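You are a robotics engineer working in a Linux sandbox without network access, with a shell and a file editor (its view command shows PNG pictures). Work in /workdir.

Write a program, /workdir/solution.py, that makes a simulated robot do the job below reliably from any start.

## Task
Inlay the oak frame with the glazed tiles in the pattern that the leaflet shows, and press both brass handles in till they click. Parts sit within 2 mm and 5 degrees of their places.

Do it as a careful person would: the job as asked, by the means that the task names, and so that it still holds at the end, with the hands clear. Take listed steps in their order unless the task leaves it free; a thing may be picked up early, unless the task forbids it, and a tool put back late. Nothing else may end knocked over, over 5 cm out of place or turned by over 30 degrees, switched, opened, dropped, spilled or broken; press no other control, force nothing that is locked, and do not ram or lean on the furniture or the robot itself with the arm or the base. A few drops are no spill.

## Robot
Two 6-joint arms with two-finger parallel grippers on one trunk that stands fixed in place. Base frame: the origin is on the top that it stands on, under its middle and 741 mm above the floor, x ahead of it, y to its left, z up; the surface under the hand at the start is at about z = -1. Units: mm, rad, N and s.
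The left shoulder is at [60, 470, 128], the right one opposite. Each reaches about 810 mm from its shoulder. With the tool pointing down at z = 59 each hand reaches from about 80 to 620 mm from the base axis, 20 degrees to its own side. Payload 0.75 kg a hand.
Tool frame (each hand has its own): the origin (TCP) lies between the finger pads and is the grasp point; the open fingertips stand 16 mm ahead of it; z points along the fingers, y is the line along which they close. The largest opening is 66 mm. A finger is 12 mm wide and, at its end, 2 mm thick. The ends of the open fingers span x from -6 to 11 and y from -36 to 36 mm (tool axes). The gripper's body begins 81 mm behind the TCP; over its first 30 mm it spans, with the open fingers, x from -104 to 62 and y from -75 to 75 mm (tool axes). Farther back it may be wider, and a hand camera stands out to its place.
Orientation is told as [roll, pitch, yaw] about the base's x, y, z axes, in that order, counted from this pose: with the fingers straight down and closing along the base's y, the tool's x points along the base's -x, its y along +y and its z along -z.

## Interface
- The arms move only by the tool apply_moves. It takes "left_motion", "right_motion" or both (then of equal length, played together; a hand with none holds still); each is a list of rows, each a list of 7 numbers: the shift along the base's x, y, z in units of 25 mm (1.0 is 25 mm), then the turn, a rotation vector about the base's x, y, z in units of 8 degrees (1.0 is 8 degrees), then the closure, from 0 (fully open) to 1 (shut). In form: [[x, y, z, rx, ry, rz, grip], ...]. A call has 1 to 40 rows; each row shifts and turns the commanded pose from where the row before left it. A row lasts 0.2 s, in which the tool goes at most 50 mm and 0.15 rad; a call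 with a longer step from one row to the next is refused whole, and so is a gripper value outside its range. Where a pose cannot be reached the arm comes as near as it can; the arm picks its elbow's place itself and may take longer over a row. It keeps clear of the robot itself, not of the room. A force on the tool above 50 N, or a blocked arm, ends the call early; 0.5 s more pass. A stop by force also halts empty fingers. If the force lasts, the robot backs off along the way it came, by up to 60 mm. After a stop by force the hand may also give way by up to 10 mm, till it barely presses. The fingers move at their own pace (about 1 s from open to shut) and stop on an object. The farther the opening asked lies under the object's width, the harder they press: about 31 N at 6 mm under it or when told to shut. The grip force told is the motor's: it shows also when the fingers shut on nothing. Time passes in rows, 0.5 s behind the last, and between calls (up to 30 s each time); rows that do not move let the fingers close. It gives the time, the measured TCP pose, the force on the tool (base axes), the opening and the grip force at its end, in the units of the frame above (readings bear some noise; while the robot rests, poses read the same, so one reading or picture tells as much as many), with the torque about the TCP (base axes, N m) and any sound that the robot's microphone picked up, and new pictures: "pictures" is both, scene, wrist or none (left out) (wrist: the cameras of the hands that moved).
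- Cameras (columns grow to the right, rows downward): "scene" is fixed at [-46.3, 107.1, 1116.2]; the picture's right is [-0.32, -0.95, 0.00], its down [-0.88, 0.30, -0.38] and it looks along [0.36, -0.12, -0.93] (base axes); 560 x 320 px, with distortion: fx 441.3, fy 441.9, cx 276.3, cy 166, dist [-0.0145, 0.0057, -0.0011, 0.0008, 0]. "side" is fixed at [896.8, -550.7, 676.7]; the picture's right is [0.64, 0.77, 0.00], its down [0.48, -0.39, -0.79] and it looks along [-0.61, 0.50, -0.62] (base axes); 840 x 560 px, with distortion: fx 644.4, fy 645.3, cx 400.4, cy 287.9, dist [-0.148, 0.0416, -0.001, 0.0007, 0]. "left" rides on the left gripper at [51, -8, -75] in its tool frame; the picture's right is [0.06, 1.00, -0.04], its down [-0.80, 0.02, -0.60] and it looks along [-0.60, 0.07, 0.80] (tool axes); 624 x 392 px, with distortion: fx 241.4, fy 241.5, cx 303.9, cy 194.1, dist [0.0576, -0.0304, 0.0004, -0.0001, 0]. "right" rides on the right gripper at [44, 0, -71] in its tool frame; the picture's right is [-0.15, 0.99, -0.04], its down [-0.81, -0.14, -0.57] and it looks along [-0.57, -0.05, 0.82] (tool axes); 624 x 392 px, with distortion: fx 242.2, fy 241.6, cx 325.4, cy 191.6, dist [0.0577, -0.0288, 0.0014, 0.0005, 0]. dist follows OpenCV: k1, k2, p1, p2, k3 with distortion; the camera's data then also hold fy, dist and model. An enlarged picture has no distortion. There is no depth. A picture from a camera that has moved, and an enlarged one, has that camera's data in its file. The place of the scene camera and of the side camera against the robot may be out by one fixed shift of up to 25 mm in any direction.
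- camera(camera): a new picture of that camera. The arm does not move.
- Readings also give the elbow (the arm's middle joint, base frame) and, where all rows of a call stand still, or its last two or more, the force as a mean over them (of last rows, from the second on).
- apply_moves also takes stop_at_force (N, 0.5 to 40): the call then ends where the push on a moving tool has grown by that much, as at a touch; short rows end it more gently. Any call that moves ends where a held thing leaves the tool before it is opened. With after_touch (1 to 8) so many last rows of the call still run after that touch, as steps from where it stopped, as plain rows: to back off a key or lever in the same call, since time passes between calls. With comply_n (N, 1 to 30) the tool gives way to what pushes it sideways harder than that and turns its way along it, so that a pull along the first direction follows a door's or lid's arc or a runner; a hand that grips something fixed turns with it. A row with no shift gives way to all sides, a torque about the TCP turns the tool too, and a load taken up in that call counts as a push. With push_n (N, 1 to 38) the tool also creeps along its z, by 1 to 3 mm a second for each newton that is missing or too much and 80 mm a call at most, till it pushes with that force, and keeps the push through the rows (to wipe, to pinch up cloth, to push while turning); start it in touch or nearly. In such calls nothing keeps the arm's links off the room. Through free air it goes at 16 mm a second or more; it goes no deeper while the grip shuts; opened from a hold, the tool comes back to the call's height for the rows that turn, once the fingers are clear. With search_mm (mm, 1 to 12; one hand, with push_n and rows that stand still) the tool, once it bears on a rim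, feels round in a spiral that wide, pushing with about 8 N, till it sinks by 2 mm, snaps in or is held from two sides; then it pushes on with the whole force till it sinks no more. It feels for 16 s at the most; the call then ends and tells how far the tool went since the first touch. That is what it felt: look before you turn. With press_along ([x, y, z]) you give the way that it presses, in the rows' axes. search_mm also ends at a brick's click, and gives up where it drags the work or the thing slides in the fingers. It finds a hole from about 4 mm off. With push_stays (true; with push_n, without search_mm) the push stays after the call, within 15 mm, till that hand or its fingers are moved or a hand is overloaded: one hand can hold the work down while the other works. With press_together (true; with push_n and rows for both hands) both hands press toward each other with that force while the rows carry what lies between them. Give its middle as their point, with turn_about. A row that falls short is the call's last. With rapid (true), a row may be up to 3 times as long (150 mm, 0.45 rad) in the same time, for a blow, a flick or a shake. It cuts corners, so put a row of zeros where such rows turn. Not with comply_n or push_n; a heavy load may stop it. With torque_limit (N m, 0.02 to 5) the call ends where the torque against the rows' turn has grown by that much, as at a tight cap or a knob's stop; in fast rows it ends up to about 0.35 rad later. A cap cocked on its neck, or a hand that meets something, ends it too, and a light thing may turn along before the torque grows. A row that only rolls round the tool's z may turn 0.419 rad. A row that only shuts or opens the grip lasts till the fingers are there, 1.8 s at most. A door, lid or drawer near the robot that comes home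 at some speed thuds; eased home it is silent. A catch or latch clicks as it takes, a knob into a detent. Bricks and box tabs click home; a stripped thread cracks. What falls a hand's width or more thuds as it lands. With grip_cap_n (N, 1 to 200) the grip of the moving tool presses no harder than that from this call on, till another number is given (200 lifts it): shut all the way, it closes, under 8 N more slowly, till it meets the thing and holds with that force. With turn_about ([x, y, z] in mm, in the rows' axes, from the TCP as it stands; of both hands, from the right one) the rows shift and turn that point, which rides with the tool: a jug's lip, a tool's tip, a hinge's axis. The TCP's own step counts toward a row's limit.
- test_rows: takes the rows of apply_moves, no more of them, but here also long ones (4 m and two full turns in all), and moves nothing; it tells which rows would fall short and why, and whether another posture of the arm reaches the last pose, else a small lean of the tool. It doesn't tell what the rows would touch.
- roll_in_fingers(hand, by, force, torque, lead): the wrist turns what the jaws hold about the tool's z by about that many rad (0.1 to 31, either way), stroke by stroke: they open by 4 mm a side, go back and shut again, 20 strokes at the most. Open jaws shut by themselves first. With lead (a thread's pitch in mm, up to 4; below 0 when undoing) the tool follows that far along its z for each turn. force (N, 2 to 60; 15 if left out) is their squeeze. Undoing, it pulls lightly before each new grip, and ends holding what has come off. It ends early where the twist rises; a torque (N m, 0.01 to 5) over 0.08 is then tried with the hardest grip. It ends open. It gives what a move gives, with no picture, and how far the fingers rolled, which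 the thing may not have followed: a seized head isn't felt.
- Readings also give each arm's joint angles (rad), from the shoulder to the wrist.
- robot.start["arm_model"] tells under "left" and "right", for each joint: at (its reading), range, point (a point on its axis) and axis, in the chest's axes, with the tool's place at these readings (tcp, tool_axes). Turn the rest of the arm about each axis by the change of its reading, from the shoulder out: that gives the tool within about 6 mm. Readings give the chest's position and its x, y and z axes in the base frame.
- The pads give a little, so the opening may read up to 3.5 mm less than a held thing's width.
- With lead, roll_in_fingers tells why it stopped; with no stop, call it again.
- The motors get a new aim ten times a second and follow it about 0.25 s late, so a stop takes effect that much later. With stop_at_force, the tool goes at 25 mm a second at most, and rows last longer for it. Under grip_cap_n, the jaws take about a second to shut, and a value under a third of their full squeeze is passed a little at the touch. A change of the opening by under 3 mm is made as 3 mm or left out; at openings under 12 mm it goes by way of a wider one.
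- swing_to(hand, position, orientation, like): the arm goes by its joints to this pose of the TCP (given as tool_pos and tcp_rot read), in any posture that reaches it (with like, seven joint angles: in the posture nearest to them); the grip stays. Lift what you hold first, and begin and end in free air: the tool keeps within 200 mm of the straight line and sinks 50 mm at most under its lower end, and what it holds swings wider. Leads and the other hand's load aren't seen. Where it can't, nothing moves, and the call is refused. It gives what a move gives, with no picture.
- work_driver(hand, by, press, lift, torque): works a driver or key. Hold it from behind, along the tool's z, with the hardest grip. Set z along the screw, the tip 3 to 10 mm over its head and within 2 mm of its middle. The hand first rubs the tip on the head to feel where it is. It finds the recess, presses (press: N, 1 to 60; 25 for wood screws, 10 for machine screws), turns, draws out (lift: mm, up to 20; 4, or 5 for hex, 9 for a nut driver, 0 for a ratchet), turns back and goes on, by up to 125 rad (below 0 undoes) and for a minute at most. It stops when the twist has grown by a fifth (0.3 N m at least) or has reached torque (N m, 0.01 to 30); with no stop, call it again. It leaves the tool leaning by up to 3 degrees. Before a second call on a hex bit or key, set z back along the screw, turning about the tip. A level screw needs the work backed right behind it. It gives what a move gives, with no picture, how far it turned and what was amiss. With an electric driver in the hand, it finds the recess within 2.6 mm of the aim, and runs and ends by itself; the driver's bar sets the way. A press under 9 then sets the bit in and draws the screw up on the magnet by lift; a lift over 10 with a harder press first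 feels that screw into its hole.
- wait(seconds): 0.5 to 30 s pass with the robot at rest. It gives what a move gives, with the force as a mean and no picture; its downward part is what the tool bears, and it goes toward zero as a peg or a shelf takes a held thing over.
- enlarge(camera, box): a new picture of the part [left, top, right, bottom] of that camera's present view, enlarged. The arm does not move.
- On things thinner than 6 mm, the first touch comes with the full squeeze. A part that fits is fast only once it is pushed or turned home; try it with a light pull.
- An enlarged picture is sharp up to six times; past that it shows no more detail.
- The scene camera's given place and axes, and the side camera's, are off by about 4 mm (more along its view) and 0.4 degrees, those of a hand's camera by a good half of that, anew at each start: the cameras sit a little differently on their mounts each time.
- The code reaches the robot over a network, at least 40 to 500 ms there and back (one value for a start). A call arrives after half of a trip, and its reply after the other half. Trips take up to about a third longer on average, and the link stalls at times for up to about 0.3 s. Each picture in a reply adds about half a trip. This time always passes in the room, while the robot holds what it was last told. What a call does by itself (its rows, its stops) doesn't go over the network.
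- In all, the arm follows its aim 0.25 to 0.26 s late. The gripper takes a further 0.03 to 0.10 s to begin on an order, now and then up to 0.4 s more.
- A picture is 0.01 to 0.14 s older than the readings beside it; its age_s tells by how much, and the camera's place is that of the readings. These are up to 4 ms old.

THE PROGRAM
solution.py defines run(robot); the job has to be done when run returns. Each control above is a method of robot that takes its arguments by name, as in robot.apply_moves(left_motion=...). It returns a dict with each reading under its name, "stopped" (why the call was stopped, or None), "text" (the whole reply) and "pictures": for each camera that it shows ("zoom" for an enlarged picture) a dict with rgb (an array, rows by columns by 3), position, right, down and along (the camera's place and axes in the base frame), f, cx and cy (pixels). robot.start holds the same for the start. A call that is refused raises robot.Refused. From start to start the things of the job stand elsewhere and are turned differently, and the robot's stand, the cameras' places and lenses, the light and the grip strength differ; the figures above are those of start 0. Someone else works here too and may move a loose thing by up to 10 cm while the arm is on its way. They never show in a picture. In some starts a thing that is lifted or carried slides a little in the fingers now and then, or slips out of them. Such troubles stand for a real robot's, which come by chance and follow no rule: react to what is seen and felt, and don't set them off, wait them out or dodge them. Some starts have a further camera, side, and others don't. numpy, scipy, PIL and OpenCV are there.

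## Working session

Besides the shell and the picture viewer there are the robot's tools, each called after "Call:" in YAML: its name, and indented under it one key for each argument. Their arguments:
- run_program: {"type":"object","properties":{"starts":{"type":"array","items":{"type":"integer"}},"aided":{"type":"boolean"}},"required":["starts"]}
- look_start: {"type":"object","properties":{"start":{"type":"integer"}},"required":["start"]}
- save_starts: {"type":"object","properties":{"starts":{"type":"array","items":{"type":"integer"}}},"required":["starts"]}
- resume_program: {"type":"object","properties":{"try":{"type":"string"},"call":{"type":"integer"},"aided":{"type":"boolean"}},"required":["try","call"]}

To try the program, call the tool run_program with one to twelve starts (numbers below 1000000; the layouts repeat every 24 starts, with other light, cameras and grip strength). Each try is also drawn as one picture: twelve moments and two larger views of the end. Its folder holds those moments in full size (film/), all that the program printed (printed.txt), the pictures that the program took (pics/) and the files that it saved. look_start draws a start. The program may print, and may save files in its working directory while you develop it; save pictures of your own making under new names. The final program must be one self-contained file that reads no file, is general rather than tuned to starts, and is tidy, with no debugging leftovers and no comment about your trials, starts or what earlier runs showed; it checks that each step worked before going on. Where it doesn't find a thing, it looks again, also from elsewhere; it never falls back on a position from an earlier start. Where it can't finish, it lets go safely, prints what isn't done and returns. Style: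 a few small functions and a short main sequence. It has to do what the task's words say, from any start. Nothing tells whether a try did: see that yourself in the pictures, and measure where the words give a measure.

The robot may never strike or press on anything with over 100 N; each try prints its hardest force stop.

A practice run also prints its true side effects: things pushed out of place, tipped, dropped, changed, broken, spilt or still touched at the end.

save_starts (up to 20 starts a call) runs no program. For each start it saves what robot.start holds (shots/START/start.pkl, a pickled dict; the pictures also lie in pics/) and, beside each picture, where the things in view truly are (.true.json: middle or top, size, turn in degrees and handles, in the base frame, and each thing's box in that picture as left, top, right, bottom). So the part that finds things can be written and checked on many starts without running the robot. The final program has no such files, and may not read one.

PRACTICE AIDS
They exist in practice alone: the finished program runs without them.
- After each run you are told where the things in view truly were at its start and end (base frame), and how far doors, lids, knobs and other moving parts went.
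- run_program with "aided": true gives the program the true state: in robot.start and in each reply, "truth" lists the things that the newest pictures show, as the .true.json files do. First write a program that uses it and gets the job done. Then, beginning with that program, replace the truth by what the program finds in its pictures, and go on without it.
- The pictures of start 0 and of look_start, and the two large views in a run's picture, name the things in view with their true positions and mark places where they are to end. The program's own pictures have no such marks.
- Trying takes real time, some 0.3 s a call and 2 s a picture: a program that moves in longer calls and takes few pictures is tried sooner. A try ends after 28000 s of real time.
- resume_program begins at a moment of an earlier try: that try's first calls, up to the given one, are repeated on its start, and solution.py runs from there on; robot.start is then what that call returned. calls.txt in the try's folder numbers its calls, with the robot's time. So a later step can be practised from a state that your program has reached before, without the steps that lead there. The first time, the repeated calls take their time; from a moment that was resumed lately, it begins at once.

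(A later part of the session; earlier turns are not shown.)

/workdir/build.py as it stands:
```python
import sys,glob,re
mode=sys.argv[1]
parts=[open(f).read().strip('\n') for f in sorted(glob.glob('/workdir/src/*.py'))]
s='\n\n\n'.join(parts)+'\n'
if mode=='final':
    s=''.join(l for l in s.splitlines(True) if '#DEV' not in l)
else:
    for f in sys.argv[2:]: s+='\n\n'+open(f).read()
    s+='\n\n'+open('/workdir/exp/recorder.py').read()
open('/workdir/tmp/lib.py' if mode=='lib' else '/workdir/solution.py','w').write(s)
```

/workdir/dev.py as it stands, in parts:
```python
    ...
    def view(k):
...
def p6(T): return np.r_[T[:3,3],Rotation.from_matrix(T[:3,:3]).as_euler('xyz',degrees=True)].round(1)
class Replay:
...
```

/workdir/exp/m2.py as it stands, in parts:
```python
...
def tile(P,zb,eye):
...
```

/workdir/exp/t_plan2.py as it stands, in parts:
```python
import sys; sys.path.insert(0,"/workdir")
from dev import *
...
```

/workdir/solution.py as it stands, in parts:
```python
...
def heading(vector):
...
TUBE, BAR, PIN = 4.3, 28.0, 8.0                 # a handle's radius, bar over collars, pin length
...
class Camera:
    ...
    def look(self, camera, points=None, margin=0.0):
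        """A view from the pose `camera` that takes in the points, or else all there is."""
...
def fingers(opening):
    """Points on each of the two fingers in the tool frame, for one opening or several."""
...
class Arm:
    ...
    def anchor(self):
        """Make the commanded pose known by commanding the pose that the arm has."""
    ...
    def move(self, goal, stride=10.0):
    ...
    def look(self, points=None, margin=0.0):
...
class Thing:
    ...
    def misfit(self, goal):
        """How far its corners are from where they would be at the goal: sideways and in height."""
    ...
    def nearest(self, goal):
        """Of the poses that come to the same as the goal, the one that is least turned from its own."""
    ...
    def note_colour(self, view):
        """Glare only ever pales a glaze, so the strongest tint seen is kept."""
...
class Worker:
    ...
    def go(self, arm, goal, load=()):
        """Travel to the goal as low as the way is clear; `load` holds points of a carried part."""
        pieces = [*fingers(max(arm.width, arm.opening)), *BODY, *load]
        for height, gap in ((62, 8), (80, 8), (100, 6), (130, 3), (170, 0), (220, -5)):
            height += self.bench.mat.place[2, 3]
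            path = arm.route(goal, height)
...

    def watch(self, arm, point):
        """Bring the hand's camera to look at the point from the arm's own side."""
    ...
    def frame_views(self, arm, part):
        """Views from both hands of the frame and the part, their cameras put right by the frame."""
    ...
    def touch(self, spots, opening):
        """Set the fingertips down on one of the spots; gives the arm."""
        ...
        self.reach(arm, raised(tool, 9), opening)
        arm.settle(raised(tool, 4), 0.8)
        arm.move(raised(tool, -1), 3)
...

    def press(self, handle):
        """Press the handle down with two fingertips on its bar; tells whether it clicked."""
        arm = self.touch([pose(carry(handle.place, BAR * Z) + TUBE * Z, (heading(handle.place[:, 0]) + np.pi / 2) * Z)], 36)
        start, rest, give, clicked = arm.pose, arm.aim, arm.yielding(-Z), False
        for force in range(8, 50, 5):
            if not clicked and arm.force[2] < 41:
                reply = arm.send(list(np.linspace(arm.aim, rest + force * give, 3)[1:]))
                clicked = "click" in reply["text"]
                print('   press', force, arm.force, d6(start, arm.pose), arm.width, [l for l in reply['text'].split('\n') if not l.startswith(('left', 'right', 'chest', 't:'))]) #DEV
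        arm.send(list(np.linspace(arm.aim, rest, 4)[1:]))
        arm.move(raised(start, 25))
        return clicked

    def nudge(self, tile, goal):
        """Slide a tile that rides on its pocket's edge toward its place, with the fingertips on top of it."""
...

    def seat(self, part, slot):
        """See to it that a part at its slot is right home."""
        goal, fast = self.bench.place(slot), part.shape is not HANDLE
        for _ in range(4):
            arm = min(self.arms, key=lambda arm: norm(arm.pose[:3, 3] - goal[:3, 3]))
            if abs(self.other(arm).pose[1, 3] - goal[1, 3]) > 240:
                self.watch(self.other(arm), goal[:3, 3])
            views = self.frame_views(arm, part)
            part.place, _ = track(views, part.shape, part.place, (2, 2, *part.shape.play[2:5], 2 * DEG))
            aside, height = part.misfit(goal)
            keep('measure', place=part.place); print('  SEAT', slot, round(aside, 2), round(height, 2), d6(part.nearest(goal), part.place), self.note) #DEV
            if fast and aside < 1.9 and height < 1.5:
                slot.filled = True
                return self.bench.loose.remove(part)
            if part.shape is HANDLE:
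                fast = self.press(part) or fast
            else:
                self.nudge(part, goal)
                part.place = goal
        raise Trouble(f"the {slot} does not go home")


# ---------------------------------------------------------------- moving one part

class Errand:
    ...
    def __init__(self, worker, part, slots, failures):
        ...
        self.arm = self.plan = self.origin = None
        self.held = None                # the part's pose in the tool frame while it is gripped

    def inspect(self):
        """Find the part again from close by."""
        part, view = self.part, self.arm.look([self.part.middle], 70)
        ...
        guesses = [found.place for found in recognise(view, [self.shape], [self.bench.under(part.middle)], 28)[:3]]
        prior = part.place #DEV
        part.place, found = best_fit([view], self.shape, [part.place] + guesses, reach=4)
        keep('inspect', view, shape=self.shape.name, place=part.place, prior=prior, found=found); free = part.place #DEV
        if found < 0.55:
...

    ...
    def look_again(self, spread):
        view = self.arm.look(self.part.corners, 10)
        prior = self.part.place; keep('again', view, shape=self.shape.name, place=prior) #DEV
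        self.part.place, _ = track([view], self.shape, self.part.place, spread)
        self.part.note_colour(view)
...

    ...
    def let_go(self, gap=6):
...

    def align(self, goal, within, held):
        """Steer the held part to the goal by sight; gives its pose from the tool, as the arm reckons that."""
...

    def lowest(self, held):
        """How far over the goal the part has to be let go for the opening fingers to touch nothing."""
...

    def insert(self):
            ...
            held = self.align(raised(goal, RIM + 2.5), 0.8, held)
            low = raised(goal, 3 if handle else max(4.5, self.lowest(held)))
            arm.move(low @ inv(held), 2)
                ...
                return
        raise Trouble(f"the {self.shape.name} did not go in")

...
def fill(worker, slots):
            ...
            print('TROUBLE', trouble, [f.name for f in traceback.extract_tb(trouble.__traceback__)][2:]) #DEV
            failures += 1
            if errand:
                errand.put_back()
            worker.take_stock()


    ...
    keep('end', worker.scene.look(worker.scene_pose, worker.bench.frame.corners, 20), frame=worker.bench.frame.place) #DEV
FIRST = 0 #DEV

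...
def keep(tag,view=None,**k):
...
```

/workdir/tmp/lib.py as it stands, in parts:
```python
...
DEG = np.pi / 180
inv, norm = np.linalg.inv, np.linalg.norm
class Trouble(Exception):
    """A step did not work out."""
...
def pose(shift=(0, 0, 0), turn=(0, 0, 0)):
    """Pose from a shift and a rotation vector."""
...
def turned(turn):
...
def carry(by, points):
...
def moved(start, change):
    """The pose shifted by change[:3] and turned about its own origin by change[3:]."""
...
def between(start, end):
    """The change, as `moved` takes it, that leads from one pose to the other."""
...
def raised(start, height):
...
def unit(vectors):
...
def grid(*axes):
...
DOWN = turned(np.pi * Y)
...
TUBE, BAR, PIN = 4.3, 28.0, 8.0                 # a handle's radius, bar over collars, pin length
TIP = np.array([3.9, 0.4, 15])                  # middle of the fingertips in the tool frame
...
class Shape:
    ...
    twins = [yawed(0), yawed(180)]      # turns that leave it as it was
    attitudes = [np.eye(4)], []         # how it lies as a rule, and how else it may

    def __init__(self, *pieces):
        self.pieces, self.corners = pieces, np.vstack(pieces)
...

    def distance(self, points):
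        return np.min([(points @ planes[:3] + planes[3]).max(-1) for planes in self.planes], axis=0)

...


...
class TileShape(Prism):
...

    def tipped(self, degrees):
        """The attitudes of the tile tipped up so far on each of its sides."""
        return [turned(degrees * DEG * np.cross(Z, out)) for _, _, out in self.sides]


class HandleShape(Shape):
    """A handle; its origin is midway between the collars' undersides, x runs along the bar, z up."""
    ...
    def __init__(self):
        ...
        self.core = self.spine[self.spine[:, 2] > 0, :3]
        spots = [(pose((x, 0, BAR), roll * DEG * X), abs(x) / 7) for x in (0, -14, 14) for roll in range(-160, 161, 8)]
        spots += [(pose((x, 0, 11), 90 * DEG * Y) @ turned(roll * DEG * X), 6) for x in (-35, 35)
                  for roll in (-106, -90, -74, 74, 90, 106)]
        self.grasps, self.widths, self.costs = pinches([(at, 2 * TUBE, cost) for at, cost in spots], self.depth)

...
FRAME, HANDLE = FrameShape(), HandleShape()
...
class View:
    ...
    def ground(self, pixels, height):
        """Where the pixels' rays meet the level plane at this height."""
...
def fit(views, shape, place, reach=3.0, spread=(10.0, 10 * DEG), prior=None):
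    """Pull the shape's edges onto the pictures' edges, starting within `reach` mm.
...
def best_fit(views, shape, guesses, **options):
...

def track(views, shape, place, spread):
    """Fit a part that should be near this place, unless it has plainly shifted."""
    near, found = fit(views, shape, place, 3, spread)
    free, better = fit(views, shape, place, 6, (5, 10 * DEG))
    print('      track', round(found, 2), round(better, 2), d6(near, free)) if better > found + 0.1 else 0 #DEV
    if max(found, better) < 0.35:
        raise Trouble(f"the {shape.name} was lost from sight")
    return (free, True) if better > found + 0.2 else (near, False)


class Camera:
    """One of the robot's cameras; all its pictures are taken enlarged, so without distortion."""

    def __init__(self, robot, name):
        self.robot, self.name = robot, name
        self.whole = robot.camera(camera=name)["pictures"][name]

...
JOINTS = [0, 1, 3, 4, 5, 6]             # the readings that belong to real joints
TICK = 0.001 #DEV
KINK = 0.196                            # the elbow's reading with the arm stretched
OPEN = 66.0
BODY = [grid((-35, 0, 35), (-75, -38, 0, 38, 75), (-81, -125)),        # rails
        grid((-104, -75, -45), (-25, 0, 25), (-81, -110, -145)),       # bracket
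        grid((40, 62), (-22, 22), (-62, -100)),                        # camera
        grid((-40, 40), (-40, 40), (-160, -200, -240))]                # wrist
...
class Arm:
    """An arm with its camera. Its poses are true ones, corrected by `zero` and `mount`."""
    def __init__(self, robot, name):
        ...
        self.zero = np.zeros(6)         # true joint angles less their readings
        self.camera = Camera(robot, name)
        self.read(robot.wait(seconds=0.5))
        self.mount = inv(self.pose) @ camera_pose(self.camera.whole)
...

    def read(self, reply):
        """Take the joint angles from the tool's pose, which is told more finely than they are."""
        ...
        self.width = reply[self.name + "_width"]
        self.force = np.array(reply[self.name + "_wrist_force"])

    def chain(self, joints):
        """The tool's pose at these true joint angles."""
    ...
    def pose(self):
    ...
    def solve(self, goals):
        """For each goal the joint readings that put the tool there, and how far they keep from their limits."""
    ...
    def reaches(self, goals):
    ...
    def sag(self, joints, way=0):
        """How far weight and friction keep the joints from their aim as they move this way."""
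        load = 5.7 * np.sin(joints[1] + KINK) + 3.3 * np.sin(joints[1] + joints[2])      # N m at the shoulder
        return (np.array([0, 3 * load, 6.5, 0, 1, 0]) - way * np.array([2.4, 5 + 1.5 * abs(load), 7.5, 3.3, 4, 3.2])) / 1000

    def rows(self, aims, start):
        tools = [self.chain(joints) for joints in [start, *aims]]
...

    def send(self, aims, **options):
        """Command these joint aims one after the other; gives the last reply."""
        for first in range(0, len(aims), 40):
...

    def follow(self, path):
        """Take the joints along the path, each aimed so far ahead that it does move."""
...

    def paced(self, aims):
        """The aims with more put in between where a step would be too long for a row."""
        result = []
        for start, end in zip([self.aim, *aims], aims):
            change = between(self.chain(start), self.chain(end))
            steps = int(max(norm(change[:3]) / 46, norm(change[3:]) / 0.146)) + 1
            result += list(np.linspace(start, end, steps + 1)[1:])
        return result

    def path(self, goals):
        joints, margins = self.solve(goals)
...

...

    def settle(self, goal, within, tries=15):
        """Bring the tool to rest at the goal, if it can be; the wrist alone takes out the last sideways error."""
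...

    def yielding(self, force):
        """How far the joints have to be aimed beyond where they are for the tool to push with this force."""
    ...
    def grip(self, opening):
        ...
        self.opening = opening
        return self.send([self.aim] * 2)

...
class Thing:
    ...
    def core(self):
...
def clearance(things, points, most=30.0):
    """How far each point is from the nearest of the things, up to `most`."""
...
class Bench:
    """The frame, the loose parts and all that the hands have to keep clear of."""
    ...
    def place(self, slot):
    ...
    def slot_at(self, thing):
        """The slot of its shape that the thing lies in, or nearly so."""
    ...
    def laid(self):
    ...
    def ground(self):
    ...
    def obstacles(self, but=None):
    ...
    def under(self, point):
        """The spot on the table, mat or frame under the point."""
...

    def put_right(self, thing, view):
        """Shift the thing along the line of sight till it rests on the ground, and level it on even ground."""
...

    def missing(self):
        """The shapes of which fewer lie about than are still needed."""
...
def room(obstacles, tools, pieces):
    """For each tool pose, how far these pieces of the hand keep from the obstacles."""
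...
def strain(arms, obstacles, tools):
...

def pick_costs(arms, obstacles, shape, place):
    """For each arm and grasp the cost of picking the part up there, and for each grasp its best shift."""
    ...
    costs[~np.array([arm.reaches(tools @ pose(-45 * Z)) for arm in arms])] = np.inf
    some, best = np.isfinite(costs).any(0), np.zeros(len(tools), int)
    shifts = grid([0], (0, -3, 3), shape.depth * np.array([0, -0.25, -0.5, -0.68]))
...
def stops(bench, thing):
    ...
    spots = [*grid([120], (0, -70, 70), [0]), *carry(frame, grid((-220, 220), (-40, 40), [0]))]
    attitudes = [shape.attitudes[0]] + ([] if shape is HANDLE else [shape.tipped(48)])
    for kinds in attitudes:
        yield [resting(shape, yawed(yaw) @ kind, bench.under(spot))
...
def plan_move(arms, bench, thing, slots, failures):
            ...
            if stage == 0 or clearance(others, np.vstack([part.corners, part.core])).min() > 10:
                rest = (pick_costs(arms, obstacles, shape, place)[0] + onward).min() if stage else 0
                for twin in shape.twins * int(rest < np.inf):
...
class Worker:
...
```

```bash
cd /workdir && cat > ed.py <<'E'
def sub(f,*pairs):
    import glob
    p=glob.glob('/workdir/src/%s*'%f)[0]; s=open(p).read()
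    for old,new in zip(pairs[::2],pairs[1::2]):
        if isinstance(old,tuple):
            a=s.index(old[0]); b=s.index(old[1],a) if old[1] else len(s); s=s[:a]+new+s[b:]
        else:
            assert s.count(old)==1,(s.count(old),old); s=s.replace(old,new)
    open(p,'w').write(s)
E
python3 - <<'E'
import sys; sys.path.insert(0,'/workdir')
from ed import sub
sub('10','''    def distance(self, points):
        return np.min(''','''    def tipped(self, degrees):
        """Its attitudes when tipped up so far on each of its sides."""
        return [turned(degrees * DEG * np.cross(Z, out)) for _, _, out in self.sides]

    def distance(self, points):
        return np.min(''',
'''
    def tipped(self, degrees):
        """The attitudes of the tile tipped up so far on each of its sides."""
        return [turned(degrees * DEG * np.cross(Z, out)) for _, _, out in self.sides]
''','',
'''    attitudes = [np.eye(4)], []         # how it lies as a rule, and how else it may
''','''    attitudes = [np.eye(4)], []         # how it lies as a rule, and how else it may
    sides = []
''',
'''        spots = [(pose((x, 0, BAR), roll * DEG * X), abs(x) / 7) for x in (0, -14, 14) for roll in range(-160, 161, 8)]
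        spots += [(pose((x, 0, 11), 90 * DEG * Y) @ turned(roll * DEG * X), 6) for x in (-35, 35)
                  for roll in (-106, -90, -74, 74, 90, 106)]
''','''        spots = [(pose((x, 0, BAR), roll * DEG * X), abs(x) / 7) for x in (0, -14, 14) for roll in range(-144, 145, 16)]
        spots += [(pose((x, 0, 11.5), 90 * DEG * Y) @ turned((side + roll) * DEG * X), 6 + abs(roll) / 4)
                  for x, side, roll in product((-35, 35), (-90, 90), (-16, 0, 16))]
''')
sub('20',('def track(','class Camera'),'''def track(views, shape, place, spread):
    """Fit a part that should be near this place; gives its pose and whether it has plainly shifted."""
    near, found = fit(views, shape, place, 3, spread)
    free, better = fit(views, shape, place, 6, (5, 10 * DEG))
    if max(found, better) < 0.7 and shape is HANDLE:
        guesses = [moved(place, np.r_[0, 0, 0, 0, 0, 0]) @ pose(spot, turn) @ pose(-spot)
                   for spot, turn in product(grid((-35, 35), [0], [14]), 10 * DEG * np.array([X, -X, Z, -Z]))]
        free, better = best_fit(views, shape, [place] + guesses, reach=6, spread=(5, 10 * DEG))
    print('      track', round(found, 2), round(better, 2), d6(near, free)) #DEV
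    if max(found, better) < 0.4:
        raise Trouble(f"the {shape.name} was lost from sight")
    return (free, True) if better > found + (0.04 if shape is HANDLE else 0.2) else (near, False)


'''.replace("moved(place, np.r_[0, 0, 0, 0, 0, 0]) @","place @"))
sub('30','TICK = 0.001 #DEV\n','',
'''        self.camera = Camera(robot, name)
''','''        self.camera, self.snapped = Camera(robot, name), False
''',
'''        self.force = np.array(reply[self.name + "_wrist_force"])
''','''        self.force = np.array(reply[self.name + "_wrist_force"])
        self.snapped |= any(sound in str(reply.get("heard")) for sound in ("snap", "click"))
''',
('        load = 5.7 *','    def rows('),'''        (_, upper, fore, twist, bend, _), sin, cos = joints + (0, KINK, joints[1], 0, 0, 0), np.sin, np.cos
        load = 5.7 * sin(upper) + 3.3 * sin(fore)       # N m at the shoulder
        weight = [0, 3 * load, 1 + 7 * sin(fore), -10 * sin(fore) * sin(twist) * sin(bend),
                  6.5 * (cos(fore) * sin(bend) + sin(fore) * cos(twist) * cos(bend))]
        return (weight - way * np.array([2.4, 5 + 1.5 * abs(load), 7.5, 3.3, 4, 3.2])) / 1000

''',
('        """Command these joint aims one','    def follow('),'''        """Command these joint aims one after the other."""
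        for first in range(0, len(aims), 40):
            batch = aims[first:first + 40]
            reply = self.robot.apply_moves(**{self.name + "_motion": self.rows(batch, self.aim)})
            self.read(reply)
            self.aim = batch[-1]
            if reply["stopped"]:
                raise Trouble(f"the {self.name} arm was stopped: {reply['stopped']}")

''','def send(self, aims, **options):','def send(self, aims):',
('    def paced(','    def path('),'''    def paced(self, aims):
        """The aims with long steps divided into rows, and without the steps too small for the arm to notice."""
        result = [self.aim]
        for aim in aims:
            change = between(self.chain(result[-1]), self.chain(aim))
            steps = int(max(norm(change[:3]) / 46, norm(change[3:]) / 0.146) + 0.992)
            result += list(np.linspace(result[-1], aim, steps + 1)[1:])
        return result[1:]

''',
('    def settle(','    def yielding('),'''    def settle(self, goal, within, tries, points=TIP + grid((-20, 20), (-20, 20), [0])):
        """Bring these points of the tool to rest where they are at the goal, by the wrist alone if that will do."""
        def miss(tool):
            gaps = carry(tool, points) - carry(goal, points)
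            return max(norm(gaps[:, :2], axis=1).max() / within, abs(gaps[:, 2]).max() / (within + 0.6))

        extra = np.zeros(6)
        for _ in range(tries):
            if miss(self.pose) < 1:
                break
            error, before = between(np.eye(4), inv(self.pose) @ goal), self.joints
            swing = np.cross(Z, error[:3]) / self.lengths[2] + error[5] * Z
            swung = self.pose @ pose(-self.lengths[2] * Z, swing) @ pose(self.lengths[2] * Z)
            change = self.path([swung if miss(swung) < 0.85 and before[4] > 0.5 else goal])[0] - before
            change *= abs(change) > 0.001
            self.send(self.paced([before + change + extra - self.sag(before, 0.9 * np.sign(change))]))
            extra = np.clip(extra + 0.2 * (before + change - self.joints), -0.008, 0.008)

''','''        return self.send([self.aim] * 2)''','''        self.send([self.aim] * 2)''')
sub('50',('    def put_right(','    def missing('),'''    def around(self, part):
        """The things that may hide some of the part."""
        return [thing for thing in [self.frame] + self.laid() + self.loose
                if thing is not part and thing.distance(part.middle) < 60]

    def put_right(self, thing, view):
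        """Level the thing on even ground, and shift it along the line of sight till it rests on the ground."""
        if self.slot_at(thing):
            return
        up = max((thing.place @ inv(thing.shape.attitudes[0][0] @ twin) for twin in thing.shape.twins), key=lambda at: at[2, 2])
        tilt, rough = np.cross(up[:3, 2], Z), np.ptp([self.under(point)[2] for point in thing.core[3::4]])
        if norm(tilt) < (3.5 if rough > 1 or thing.shape is HANDLE else 12) * DEG:
            thing.place = pose(thing.middle, tilt) @ pose(-thing.middle) @ thing.place
        shifts = np.outer(np.linspace(-0.04, 0.04, 201), (view.camera - thing.place)[:3, 3])
        shifts += np.outer(np.linspace(-5, 5, 201), unit(shifts[-1]))
        free = clearance(self.ground(), thing.corners + shifts[:, None]).min(1) > 0.05
        thing.place = pose(min(shifts[1:][free[1:] & ~free[:-1]], key=norm, default=0 * Z)) @ thing.place

''')
sub('60',('def pick_costs(','    some, best'),'''def pick_costs(arms, obstacles, shape, place, onward=0):
    """For each arm and grasp the cost of picking the part up there and going on, and for each grasp its best shift."""
    tools, costs = place @ shape.grasps, np.tile(shape.costs, (2, 1)) + onward
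    some = np.isfinite(costs).any(0)
    if some.any():
        costs[:, some] += strain(arms, obstacles, tools[some])
        costs[:, some] += np.where([arm.reaches(tools[some] @ pose(-45 * Z)) for arm in arms], 0, np.inf)
''',
'''    attitudes = [shape.attitudes[0]] + ([] if shape is HANDLE else [shape.tipped(48)])
    for kinds in attitudes:''','''    for kinds in (shape.attitudes[0], shape.attitudes[0] + shape.tipped(48)):''',
'''(pick_costs(arms, obstacles, shape, place)[0] + onward).min()''','''pick_costs(arms, obstacles, shape, place, onward)[0].min()''')
E
OMP_NUM_THREADS=1 python3 exp/t_plan2.py 012_start24 012_start31 | tr -s ' ' | sed 's/\. / /g'
```

```text
012_start24 [318.7 39.3 20.4 0 0 88.4]
 H [470.5 71.7 18.1 96 0 56.7]
 1 left 41.6 [502 92 25 -0 -2 -33.] [ 0 0 -1.75] [284 295 25 -0 -2 -0.] 3.6s
 0 left 27.9 [288 295 21 -0 38 -0.] [ 0 0 -4.76] [357 176 48 0 -58 -92.] 0.4s
 H [ 505.5 -167.4 17.9 96 -0 -91.8]
 0 right 29.6 [ 485 -201 21 0 38 178.] [ 0 0 -4.76] [280 -97 48 0 -58 88.] 0.2s
012_start31 [306.8 -57.9 18 0 0 94.6]
 H [ 466.7 -151.1 13.5 96 -0 -20.3]
 1 right 44.4 [ 432 -146 20 -0 2 70.] [ 0 0 -4.76] [ 334 -292 22 0 2 135.] 3.3s
 0 right 28.1 [ 342 -302 18 -0 38 -45.] [ 0 0 -4.76] [ 353 -192 45 0 -58 95.] 0.4s
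 H [358.1 156.8 12 96 0 104.2]
 no way was found to move the brass handle 18.1s
```

```bash
cd /workdir && cat > exp/t_put.py <<'E'
import sys; sys.path.insert(0,"/workdir")
from dev import *
run='012_start31'
st,rec,K,view=load(run); fr=K[0]['frame']; v=view([k for k in K if k['tag']=='scan'][0])
R=Replay('015_start24'); arms=[Arm(R,'left'),Arm(R,'right')]
for a in arms: a.zero,a.mount=K[0]['arms'][a.name]
print(arms[0].range.T, arms[0].zero)
b=Bench(fr,v)
for s in b.slots[:-2]: s.filled=True
for s in b.slots[-2:]:
    tools=b.place(s)@HANDLE.grasps; tilt=np.arccos(-tools[:,2,2])/DEG
    for i in np.where((abs(tilt-58)<1)&(HANDLE.costs>9)&(abs(HANDLE.grasps[:,0,3])>30))[0]:
        print(p6(tools[i]@DOWN),[(a.solve(tools[i])[0][0].round(2),a.solve(tools[i])[1].round(2),a.solve(raised(tools[i],55))[1].round(2)) for a in arms if a.solve(tools[i])[1]>-.3],room(b.obstacles(),tools[i:i+1],BODY).round(1),room(b.obstacles(),tools[i:i+1],[piece - 45 * Z for piece in BODY[1::2]]).round(1))
E
python3 exp/t_put.py | sed 's/array//g' | tr -s ' '
```

```text
[[-3.05 -1.82 0.25 -3.05 -1.83 -3.05]
 [ 3.05 1.22 3.11 3.05 2.2 3.05]] [ 0.01 0.01 -0.01 -0.02 0. 0.01]
[ 355. -196.2 38.8 0. 58. -69.4] [(([0.32, 0.43, 2.01, 1.16, 1.16, 0.7 ]), ([0.79]), ([0.92]))] [-7.6] [2.]
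[ 354.3 -192. 45.4 0. -58. 110.6] [(([ 0.33, 0.42, 2.01, 1.16, 1.16, -2.41]), ([0.64]), ([0.79]))] [11.2] [9.]
[ 352.5 -196.6 38.8 -0. 58. -85.4] [(([0.33, 0.33, 2.21, 1.42, 0.97, 0.66]), ([0.77]), ([0.8]))] [-7.6] [2.]
[ 353. -192.4 45.4 0. -58. 94.6] [(([ 0.34, 0.31, 2.2 , 1.41, 0.96, -2.45]), ([0.6]), ([0.8]))] [11.2] [9.]
[ 350.1 -196.3 38.8 0. 58. -101.4] [(([ 1.26, 1.35, 0.2 , -0.64, 2.42, -0.82]), ([-0.23]), ([-0.27])), (([0.4 , 0.24, 2.38, 1.78, 0.78, 0.55]), ([0.58]), ([0.56]))] [-7.6] [2.]
[ 351.7 -192.4 45.4 0. -58. 78.6] [(([ 1.26, 1.34, 0.2 , -0.65, 2.43, 2.31]), ([-0.23]), ([-0.28])), (([ 0.41, 0.22, 2.37, 1.76, 0.77, -2.56]), ([0.5]), ([0.55]))] [11.2] [9.]
[ 349.5 -179.3 38.8 0. 58. 110.6] [(([1.12, 0.88, 1.13, 0.52, 0.14, 2.59]), ([-0.06]), ([0.05])), (([ 1.1 , 0.76, 1.37, -0.7 , 1.76, -0.76]), ([0.44]), ([0.35]))] [-11.5] [-7.6]
[ 350.2 -183.5 45.4 -0. -58. -69.4] [(([ 1.12, 0.88, 1.09, 0.43, 0.16, -0.46]), ([-0.04]), ([0.08])), (([ 1.1 , 0.74, 1.39, -0.7 , 1.76, 2.38]), ([0.44]), ([0.34]))] [-9.1] [9.]
[ 351.9 -178.9 38.8 0. 58. 94.6] [(([1.04, 0.93, 1.02, 1.09, 0.43, 1.86]), ([0.23]), ([0.3])), (([ 1.03, 0.87, 1.15, -0.57, 1.95, -0.67]), ([0.25]), ([0.15]))] [-11.5] [-7.6]
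[ 351.5 -183.1 45.4 0. -58. -85.4] [(([ 1.04, 0.93, 0.99, 1.03, 0.44, -1.22]), ([0.24]), ([0.31])), (([ 1.03, 0.84, 1.18, -0.57, 1.95, 2.47]), ([0.25]), ([0.15]))] [-9.1] [9.]
[ 354.4 -179.1 38.8 0. 58. 78.6] [(([0.96, 1.07, 0.74, 1.04, 0.79, 1.78]), ([0.15]), ([0.21])), (([ 0.95, 0.97, 0.96, -0.43, 2.13, -0.54]), ([0.07]), ([-0.03]))] [-11.5] [-13.5]
[ 352.8 -183. 45.4 0. -58. -101.4] [(([ 0.97, 1.08, 0.7 , 1.02, 0.8 , -1.32]), ([0.14]), ([0.2])), (([ 0.95, 0.94, 0.99, -0.43, 2.12, 2.61]), ([0.08]), ([-0.03]))] [-4.5] [9.]
[ 285.2 -201.7 38.8 0. 58. -69.4] [(([0.37, 0.29, 2.28, 1.25, 1.09, 0.58]), ([0.82]), ([0.85]))] [-7.6] [2.]
[ 284.5 -197.6 45.4 0. -58. 110.6] [(([ 0.39, 0.27, 2.28, 1.25, 1.09, -2.53]), ([0.52]), ([0.72]))] [11.2] [9.]
[ 282.8 -202.1 38.8 -0. 58. -85.4] [(([0.4 , 0.19, 2.47, 1.56, 0.92, 0.52]), ([0.64]), ([0.68]))] [-7.6] [2.]
[ 283.2 -198. 45.4 0. -58. 94.6] [(([ 0.42, 0.17, 2.46, 1.55, 0.91, -2.59]), ([0.47]), ([0.69]))] [11.2] [9.]
[ 280.3 -201.9 38.8 0. 58. -101.4] [(([ 1.34, 1.35, 0.2 , -0.57, 2.47, -0.72]), ([-0.27]), ([-0.32])), (([0.5 , 0.11, 2.62, 1.99, 0.77, 0.39]), ([0.49]), ([0.5]))] [-7.6] [2.]
[ 281.9 -198. 45.4 0. -58. 78.6] [(([ 1.34, 1.34, 0.2 , -0.58, 2.48, 2.41]), ([-0.28]), ([-0.33])), (([ 0.52, 0.09, 2.61, 1.97, 0.75, -2.71]), ([0.34]), ([0.49]))] [11.2] [9.]
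[ 279.7 -184.9 38.8 0. 58. 110.6] [(([ 1.25, 0.81, 1.27, -0.63, 0.06, -2.48]), ([-0.14]), ([-0.03])), (([ 1.23, 0.67, 1.55, -0.6 , 1.75, -0.61]), ([0.45]), ([0.34]))] [-11.5] [-13.6]
[ 280.4 -189. 45.4 -0. -58. -69.4] [(([ 1.25, 0.81, 1.24, -0.45, 0.09, 0.49]), ([-0.11]), ([0.])), (([ 1.22, 0.64, 1.57, -0.6 , 1.75, 2.52]), ([0.45]), ([0.34]))] [-4.5] [9.]
[ 282.1 -184.4 38.8 0. 58. 94.6] [(([1.15, 0.83, 1.22, 1.26, 0.29, 1.74]), ([0.09]), ([0.15])), (([ 1.14, 0.75, 1.4 , -0.46, 1.9 , -0.51]), ([0.3]), ([0.19]))] [-11.5] [-7.6]
[ 281.7 -188.6 45.4 0. -58. -85.4] [(([ 1.16, 0.83, 1.19, 1.17, 0.3 , -1.32]), ([0.1]), ([0.16])), (([ 1.14, 0.72, 1.42, -0.46, 1.9 , 2.63]), ([0.3]), ([0.19]))] [-9.1] [9.]
[ 284.6 -184.7 38.8 0. 58. 78.6] [(([1.07, 0.92, 1.04, 1.18, 0.63, 1.65]), ([0.3]), ([0.38])), (([ 1.05, 0.81, 1.27, -0.3 , 2.01, -0.37]), ([0.19]), ([0.07]))] [-11.5] [-7.6]
[ 283. -188.6 45.4 0. -58. -101.4] [(([ 1.08, 0.92, 1.02, 1.15, 0.63, -1.45]), ([0.3]), ([0.38])), (([ 1.05, 0.78, 1.3 , -0.3 , 2.01, 2.77]), ([0.19]), ([0.07]))] [-9.1] [9.]
[258.6 80.3 38.8 -0. 58. 110.6] [(([1.02, 0.22, 2.42, 2.85, 0.52, 0.17]), ([0.21]), ([0.12])), (([ 1.38, 1.35, 0.2 , -0.72, 2.38, -0.94]), ([-0.18]), ([-0.24]))] [-7.6] [2.]
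[259.3 76.1 45.4 -0. -58. -69.4] [(([ 1.02, 0.2 , 2.4 , 2.84, 0.49, -2.96]), ([0.1]), ([0.09])), (([ 1.38, 1.34, 0.2 , -0.72, 2.38, 2.19]), ([-0.19]), ([-0.24]))] [11.2] [9.]
[261. 80.7 38.8 0. 58. 94.6] [(([0.86, 0.26, 2.34, 2.16, 0.63, 0.53]), ([0.43]), ([0.34]))] [-7.6] [2.]
[260.6 76.5 45.4 0. -58. -85.4] [(([ 0.87, 0.24, 2.33, 2.14, 0.61, -2.58]), ([0.41]), ([0.33]))] [11.2] [9.]
[263.5 80.5 38.8 -0. 58. 78.6] [(([0.75, 0.33, 2.21, 1.69, 0.81, 0.72]), ([0.61]), ([0.61]))] [-7.6] [2.]
[ 261.9 76.6 45.4 0. -58. -101.4] [(([ 0.76, 0.31, 2.2 , 1.67, 0.8 , -2.39]), ([0.6]), ([0.6]))] [11.2] [9.]
[264.1 63.4 38.8 0. 58. -69.4] [(([0.96, 0.63, 1.62, 1.42, 0.77, 1.07]), ([0.57]), ([0.6]))] [-11.5] [-7.6]
[263.4 67.6 45.4 0. -58. 110.6] [(([ 0.97, 0.63, 1.61, 1.4 , 0.77, -2.04]), ([0.57]), ([0.6]))] [-9.1] [9.]
[261.6 63. 38.8 0. 58. -85.4] [(([1.04, 0.55, 1.79, 1.77, 0.51, 0.92]), ([0.31]), ([0.29]))] [-11.5] [-7.6]
[262.1 67.2 45.4 0. -58. 94.6] [(([ 1.05, 0.54, 1.77, 1.73, 0.5 , -2.17]), ([0.3]), ([0.29]))] [-9.1] [9.]
[ 259.2 63.3 38.8 0. 58. -101.4] [(([ 1.28, 1.17, 0.55, -0.53, 2.29, -0.67]), ([-0.1]), ([-0.21])), (([1.15, 0.5 , 1.88, 2.47, 0.29, 0.47]), ([0.09]), ([-0.01]))] [-11.5] [-13.5]
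[260.8 67.2 45.4 0. -58. 78.6] [(([ 1.27, 1.13, 0.61, -0.53, 2.28, 2.48]), ([-0.08]), ([-0.19])), (([ 1.15, 0.49, 1.86, 2.41, 0.27, -2.62]), ([0.07]), ([-0.02]))] [-4.5] [9.]
[328.4 85.9 38.8 -0. 58. 110.6] [(([0.81, 0.29, 2.28, 2.45, 0.51, 0.42]), ([0.31]), ([0.19])), (([ 1.29, 1.35, 0.2 , -0.78, 2.32, -1.04]), ([-0.13]), ([-0.17]))] [-7.6] [2.]
[329.1 81.7 45.4 -0. -58. -69.4] [(([ 0.82, 0.28, 2.26, 2.43, 0.49, -2.69]), ([0.29]), ([0.17])), (([ 1.29, 1.34, 0.2 , -0.79, 2.32, 2.09]), ([-0.12]), ([-0.17]))] [11.2] [9.]
[330.8 86.3 38.8 0. 58. 94.6] [(([0.69, 0.35, 2.17, 1.87, 0.68, 0.71]), ([0.48]), ([0.45])), (([ 1.23, 1.35, 0.2 , -0.59, 2.46, -0.78]), ([-0.26]), ([-0.32]))] [-7.6] [2.]
[330.3 82.1 45.4 0. -58. -85.4] [(([ 0.7 , 0.34, 2.16, 1.85, 0.67, -2.39]), ([0.47]), ([0.44])), (([ 1.23, 1.34, 0.2 , -0.6 , 2.46, 2.35]), ([-0.27]), ([-0.32]))] [11.2] [9.]
[333.3 86. 38.8 -0. 58. 78.6] [(([0.61, 0.44, 2. , 1.49, 0.89, 0.85]), ([0.69]), ([0.72]))] [-7.6] [2.]
[ 331.7 82.1 45.4 0. -58. -101.4] [(([ 0.62, 0.42, 2. , 1.48, 0.89, -2.26]), ([0.69]), ([0.71]))] [11.2] [9.]
[333.8 69. 38.8 0. 58. -69.4] [(([0.86, 0.76, 1.36, 1.26, 0.89, 1.21]), ([0.46]), ([0.55]))] [-11.5] [-13.6]
[333.1 73.1 45.4 0. -58. 110.6] [(([ 0.86, 0.76, 1.34, 1.25, 0.89, -1.91]), ([0.46]), ([0.55]))] [-4.5] [9.]
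[331.4 68.6 38.8 0. 58. -85.4] [(([ 1.1 , 1.34, 0.2 , -0.54, 2.5 , -0.68]), ([-0.3]), ([-0.37])), (([0.92, 0.65, 1.58, 1.52, 0.59, 1.13]), ([0.39]), ([0.41]))] [-11.5] [-7.6]
[331.9 72.8 45.4 0. -58. 94.6] [(([ 0.92, 0.65, 1.56, 1.48, 0.59, -1.97]), ([0.39]), ([0.41]))] [-9.1] [9.]
[ 329. 68.8 38.8 0. 58. -101.4] [(([ 1.17, 1.34, 0.2 , -0.73, 2.37, -0.94]), ([-0.17]), ([-0.23])), (([1.01, 0.59, 1.71, 1.98, 0.32, 0.88]), ([0.12]), ([0.09]))] [-11.5] [-7.6]
[330.6 72.7 45.4 0. -58. 78.6] [(([ 1.16, 1.33, 0.2 , -0.74, 2.37, 2.19]), ([-0.17]), ([-0.24])), (([ 1.01, 0.58, 1.69, 1.91, 0.31, -2.19]), ([0.11]), ([0.09]))] [-9.1] [9.]
```

```bash
cd /workdir && python3 - <<'E'
import sys; sys.path.insert(0,'/workdir')
from ed import sub
sub('70','''        pieces = [*fingers(max(arm.width, arm.opening)), *BODY, *load]
''','''        pieces = [*fingers(max(arm.width, arm.opening)), *BODY, *load]
        arm.anchor()
''',
'''        arm.settle(raised(tool, 4), 0.8)''','''        arm.settle(raised(tool, 4), 0.9, 10)''',
('    def press(','    def nudge('),'''    def press(self, handle):
        """Press the handle down with two fingertips on its bar, harder and harder till it clicks."""
        arm = self.touch([pose(carry(handle.place, BAR * Z) + TUBE * Z, (heading(handle.place[:, 0]) + np.pi / 2) * Z)], 36)
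        start, rest, give = arm.pose, arm.aim, arm.yielding(-Z)
        for force in range(6, 50, 4):
            if not arm.snapped and arm.force[2] < 42 and norm(between(start, arm.pose)[:3]) < 6:
                arm.send(arm.paced(np.linspace(arm.aim, rest + force * give, 3)))
                print('   press', force, arm.force, d6(start, arm.pose), arm.width, arm.snapped) #DEV
        arm.send(arm.paced(np.linspace(arm.aim, rest, 4)))
        arm.move(raised(start, 25))

''',
('    def seat(',None),'''    def seat(self, part, slot):
        """See to it that a part at its slot is right home."""
        goal, handle = self.bench.place(slot), part.shape is HANDLE
        for _ in range(4):
            arm = min(self.arms, key=lambda arm: norm(arm.pose[:3, 3] - goal[:3, 3]))
            if abs(self.other(arm).pose[1, 3] - goal[1, 3]) > 240:
                self.watch(self.other(arm), goal[:3, 3])
            views = self.frame_views(arm, part)
            part.place, _ = track(views, part.shape, part.place, (2, 2, *part.shape.play[2:5], 2 * DEG))
            aside, height = part.misfit(goal)
            keep('measure', place=part.place); print('  SEAT', slot, round(aside, 2), round(height, 2), d6(part.nearest(goal), part.place), self.note) #DEV
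            if handle and max(aside, height) > 6:
                break
            if handle:
                self.press(part)
            slot.filled = any(arm.snapped for arm in self.arms) if handle else aside < 1.9 and height < 1.5
            if slot.filled:
                return self.bench.loose.remove(part)
            if not handle:
                self.nudge(part, goal)
                part.place = goal
        raise Trouble(f"the {slot} does not go home")
''')
sub('80','''        self.held = None                # the part's pose in the tool frame while it is gripped
''','''        self.held = None                # the part's pose in the tool frame while it is gripped
        for arm in worker.arms:
            arm.snapped = False
''',
'''        prior = part.place #DEV
''','''        prior = part.place #DEV
        view.blockers = self.bench.around(part)
''',
'''        view = self.arm.look(self.part.corners, 10)
''','''        view = self.arm.look(self.part.corners, 10)
        view.blockers = self.bench.around(self.part)
''',
('    def align(','    def lowest('),'''    def measure(self, held):
        """See where the held part is against the frame; gives its pose from the tool, as the arm reckons that."""
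        arm, part = self.arm, self.part
        part.place = arm.pose @ held
        views = self.worker.frame_views(arm, part)
        tool = views[0].camera @ inv(arm.mount)
        part.place, shifted = track(views, self.shape, tool @ self.held, self.shape.play)
        keep('measure', place=part.place); print('   measure', d6(self.plan.goal, part.place), 'held', d6(self.held, inv(tool) @ part.place), self.worker.note) #DEV
        if shifted:
            self.held = inv(tool) @ part.place
        part.note_colour(views[0])
        if part.colour != self.plan.slot.colour:
            raise Trouble(f"the {self.shape.name} is not {self.plan.slot.colour} after all")
        return inv(arm.pose) @ part.place

    def steer(self, goal, held, within, tries):
        tool = goal @ inv(held)
        if room(self.bench.obstacles(), tool, BODY) < 0:
            raise Trouble(f"the {self.shape.name} has turned too far in the fingers")
        self.arm.settle(tool, within, tries, carry(held, self.shape.corners))

    def align(self, goal, within, held):
        """Bring the held part to the goal by sight."""
        for _ in range(8):
            self.steer(goal, held, 0.7 * within, 12)
            held = self.measure(held)
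            if np.less(self.part.misfit(goal), (within, within + 1)).all():
                return held
            within += 0.07
        raise Trouble(f"the {self.shape.name} could not be lined up")

''',
('            low = raised(goal, 3 if','        raise Trouble(f"the {self.shape.name} did not go in")'),'''            low = raised(goal, 2.5 if handle else max(4.5, self.lowest(held)))
            arm.move(low @ inv(held), 2)
            self.steer(low, held, *((1.5, 2) if handle else (0.7, 6)))
            held = self.measure(held) if handle else held
            part.place = arm.pose @ held
            print('   lowered', np.round(part.misfit(low), 2), d6(goal, part.place), arm.force) #DEV
            if np.less(part.misfit(low), (3, 1.9) if handle else (0.95, 2)).all():
                self.let_go(14 if handle else 6)
                part.place = low if handle else self.plan.goal
                return
''',
'''            failures += 1
''','''            failures += 1
            TROUBLES.append(1); assert len(TROUBLES) < MAXT #DEV
''','FIRST = 0 #DEV','FIRST, MAXT, TROUBLES = 0, 7, [] #DEV')
E
cat exp/e_handles.py exp/e_short.py; echo "MAXT = 3" >> exp/e_handles.py; python3 build.py dev exp/e_handles.py; python3 -m pyflakes solution.py 2>&1 | head
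```

```text
FIRST=6
STEPS[:]=[(c,s,p[:2] if c!='teal' else p[:1]) for c,s,p in STEPS]
python3.13: No module named pyflakes
```

```bash
cd /workdir && python3 build.py dev && python3 -c "
import ast;ast.parse(open('solution.py').read())"
```

```text
(no output)
```

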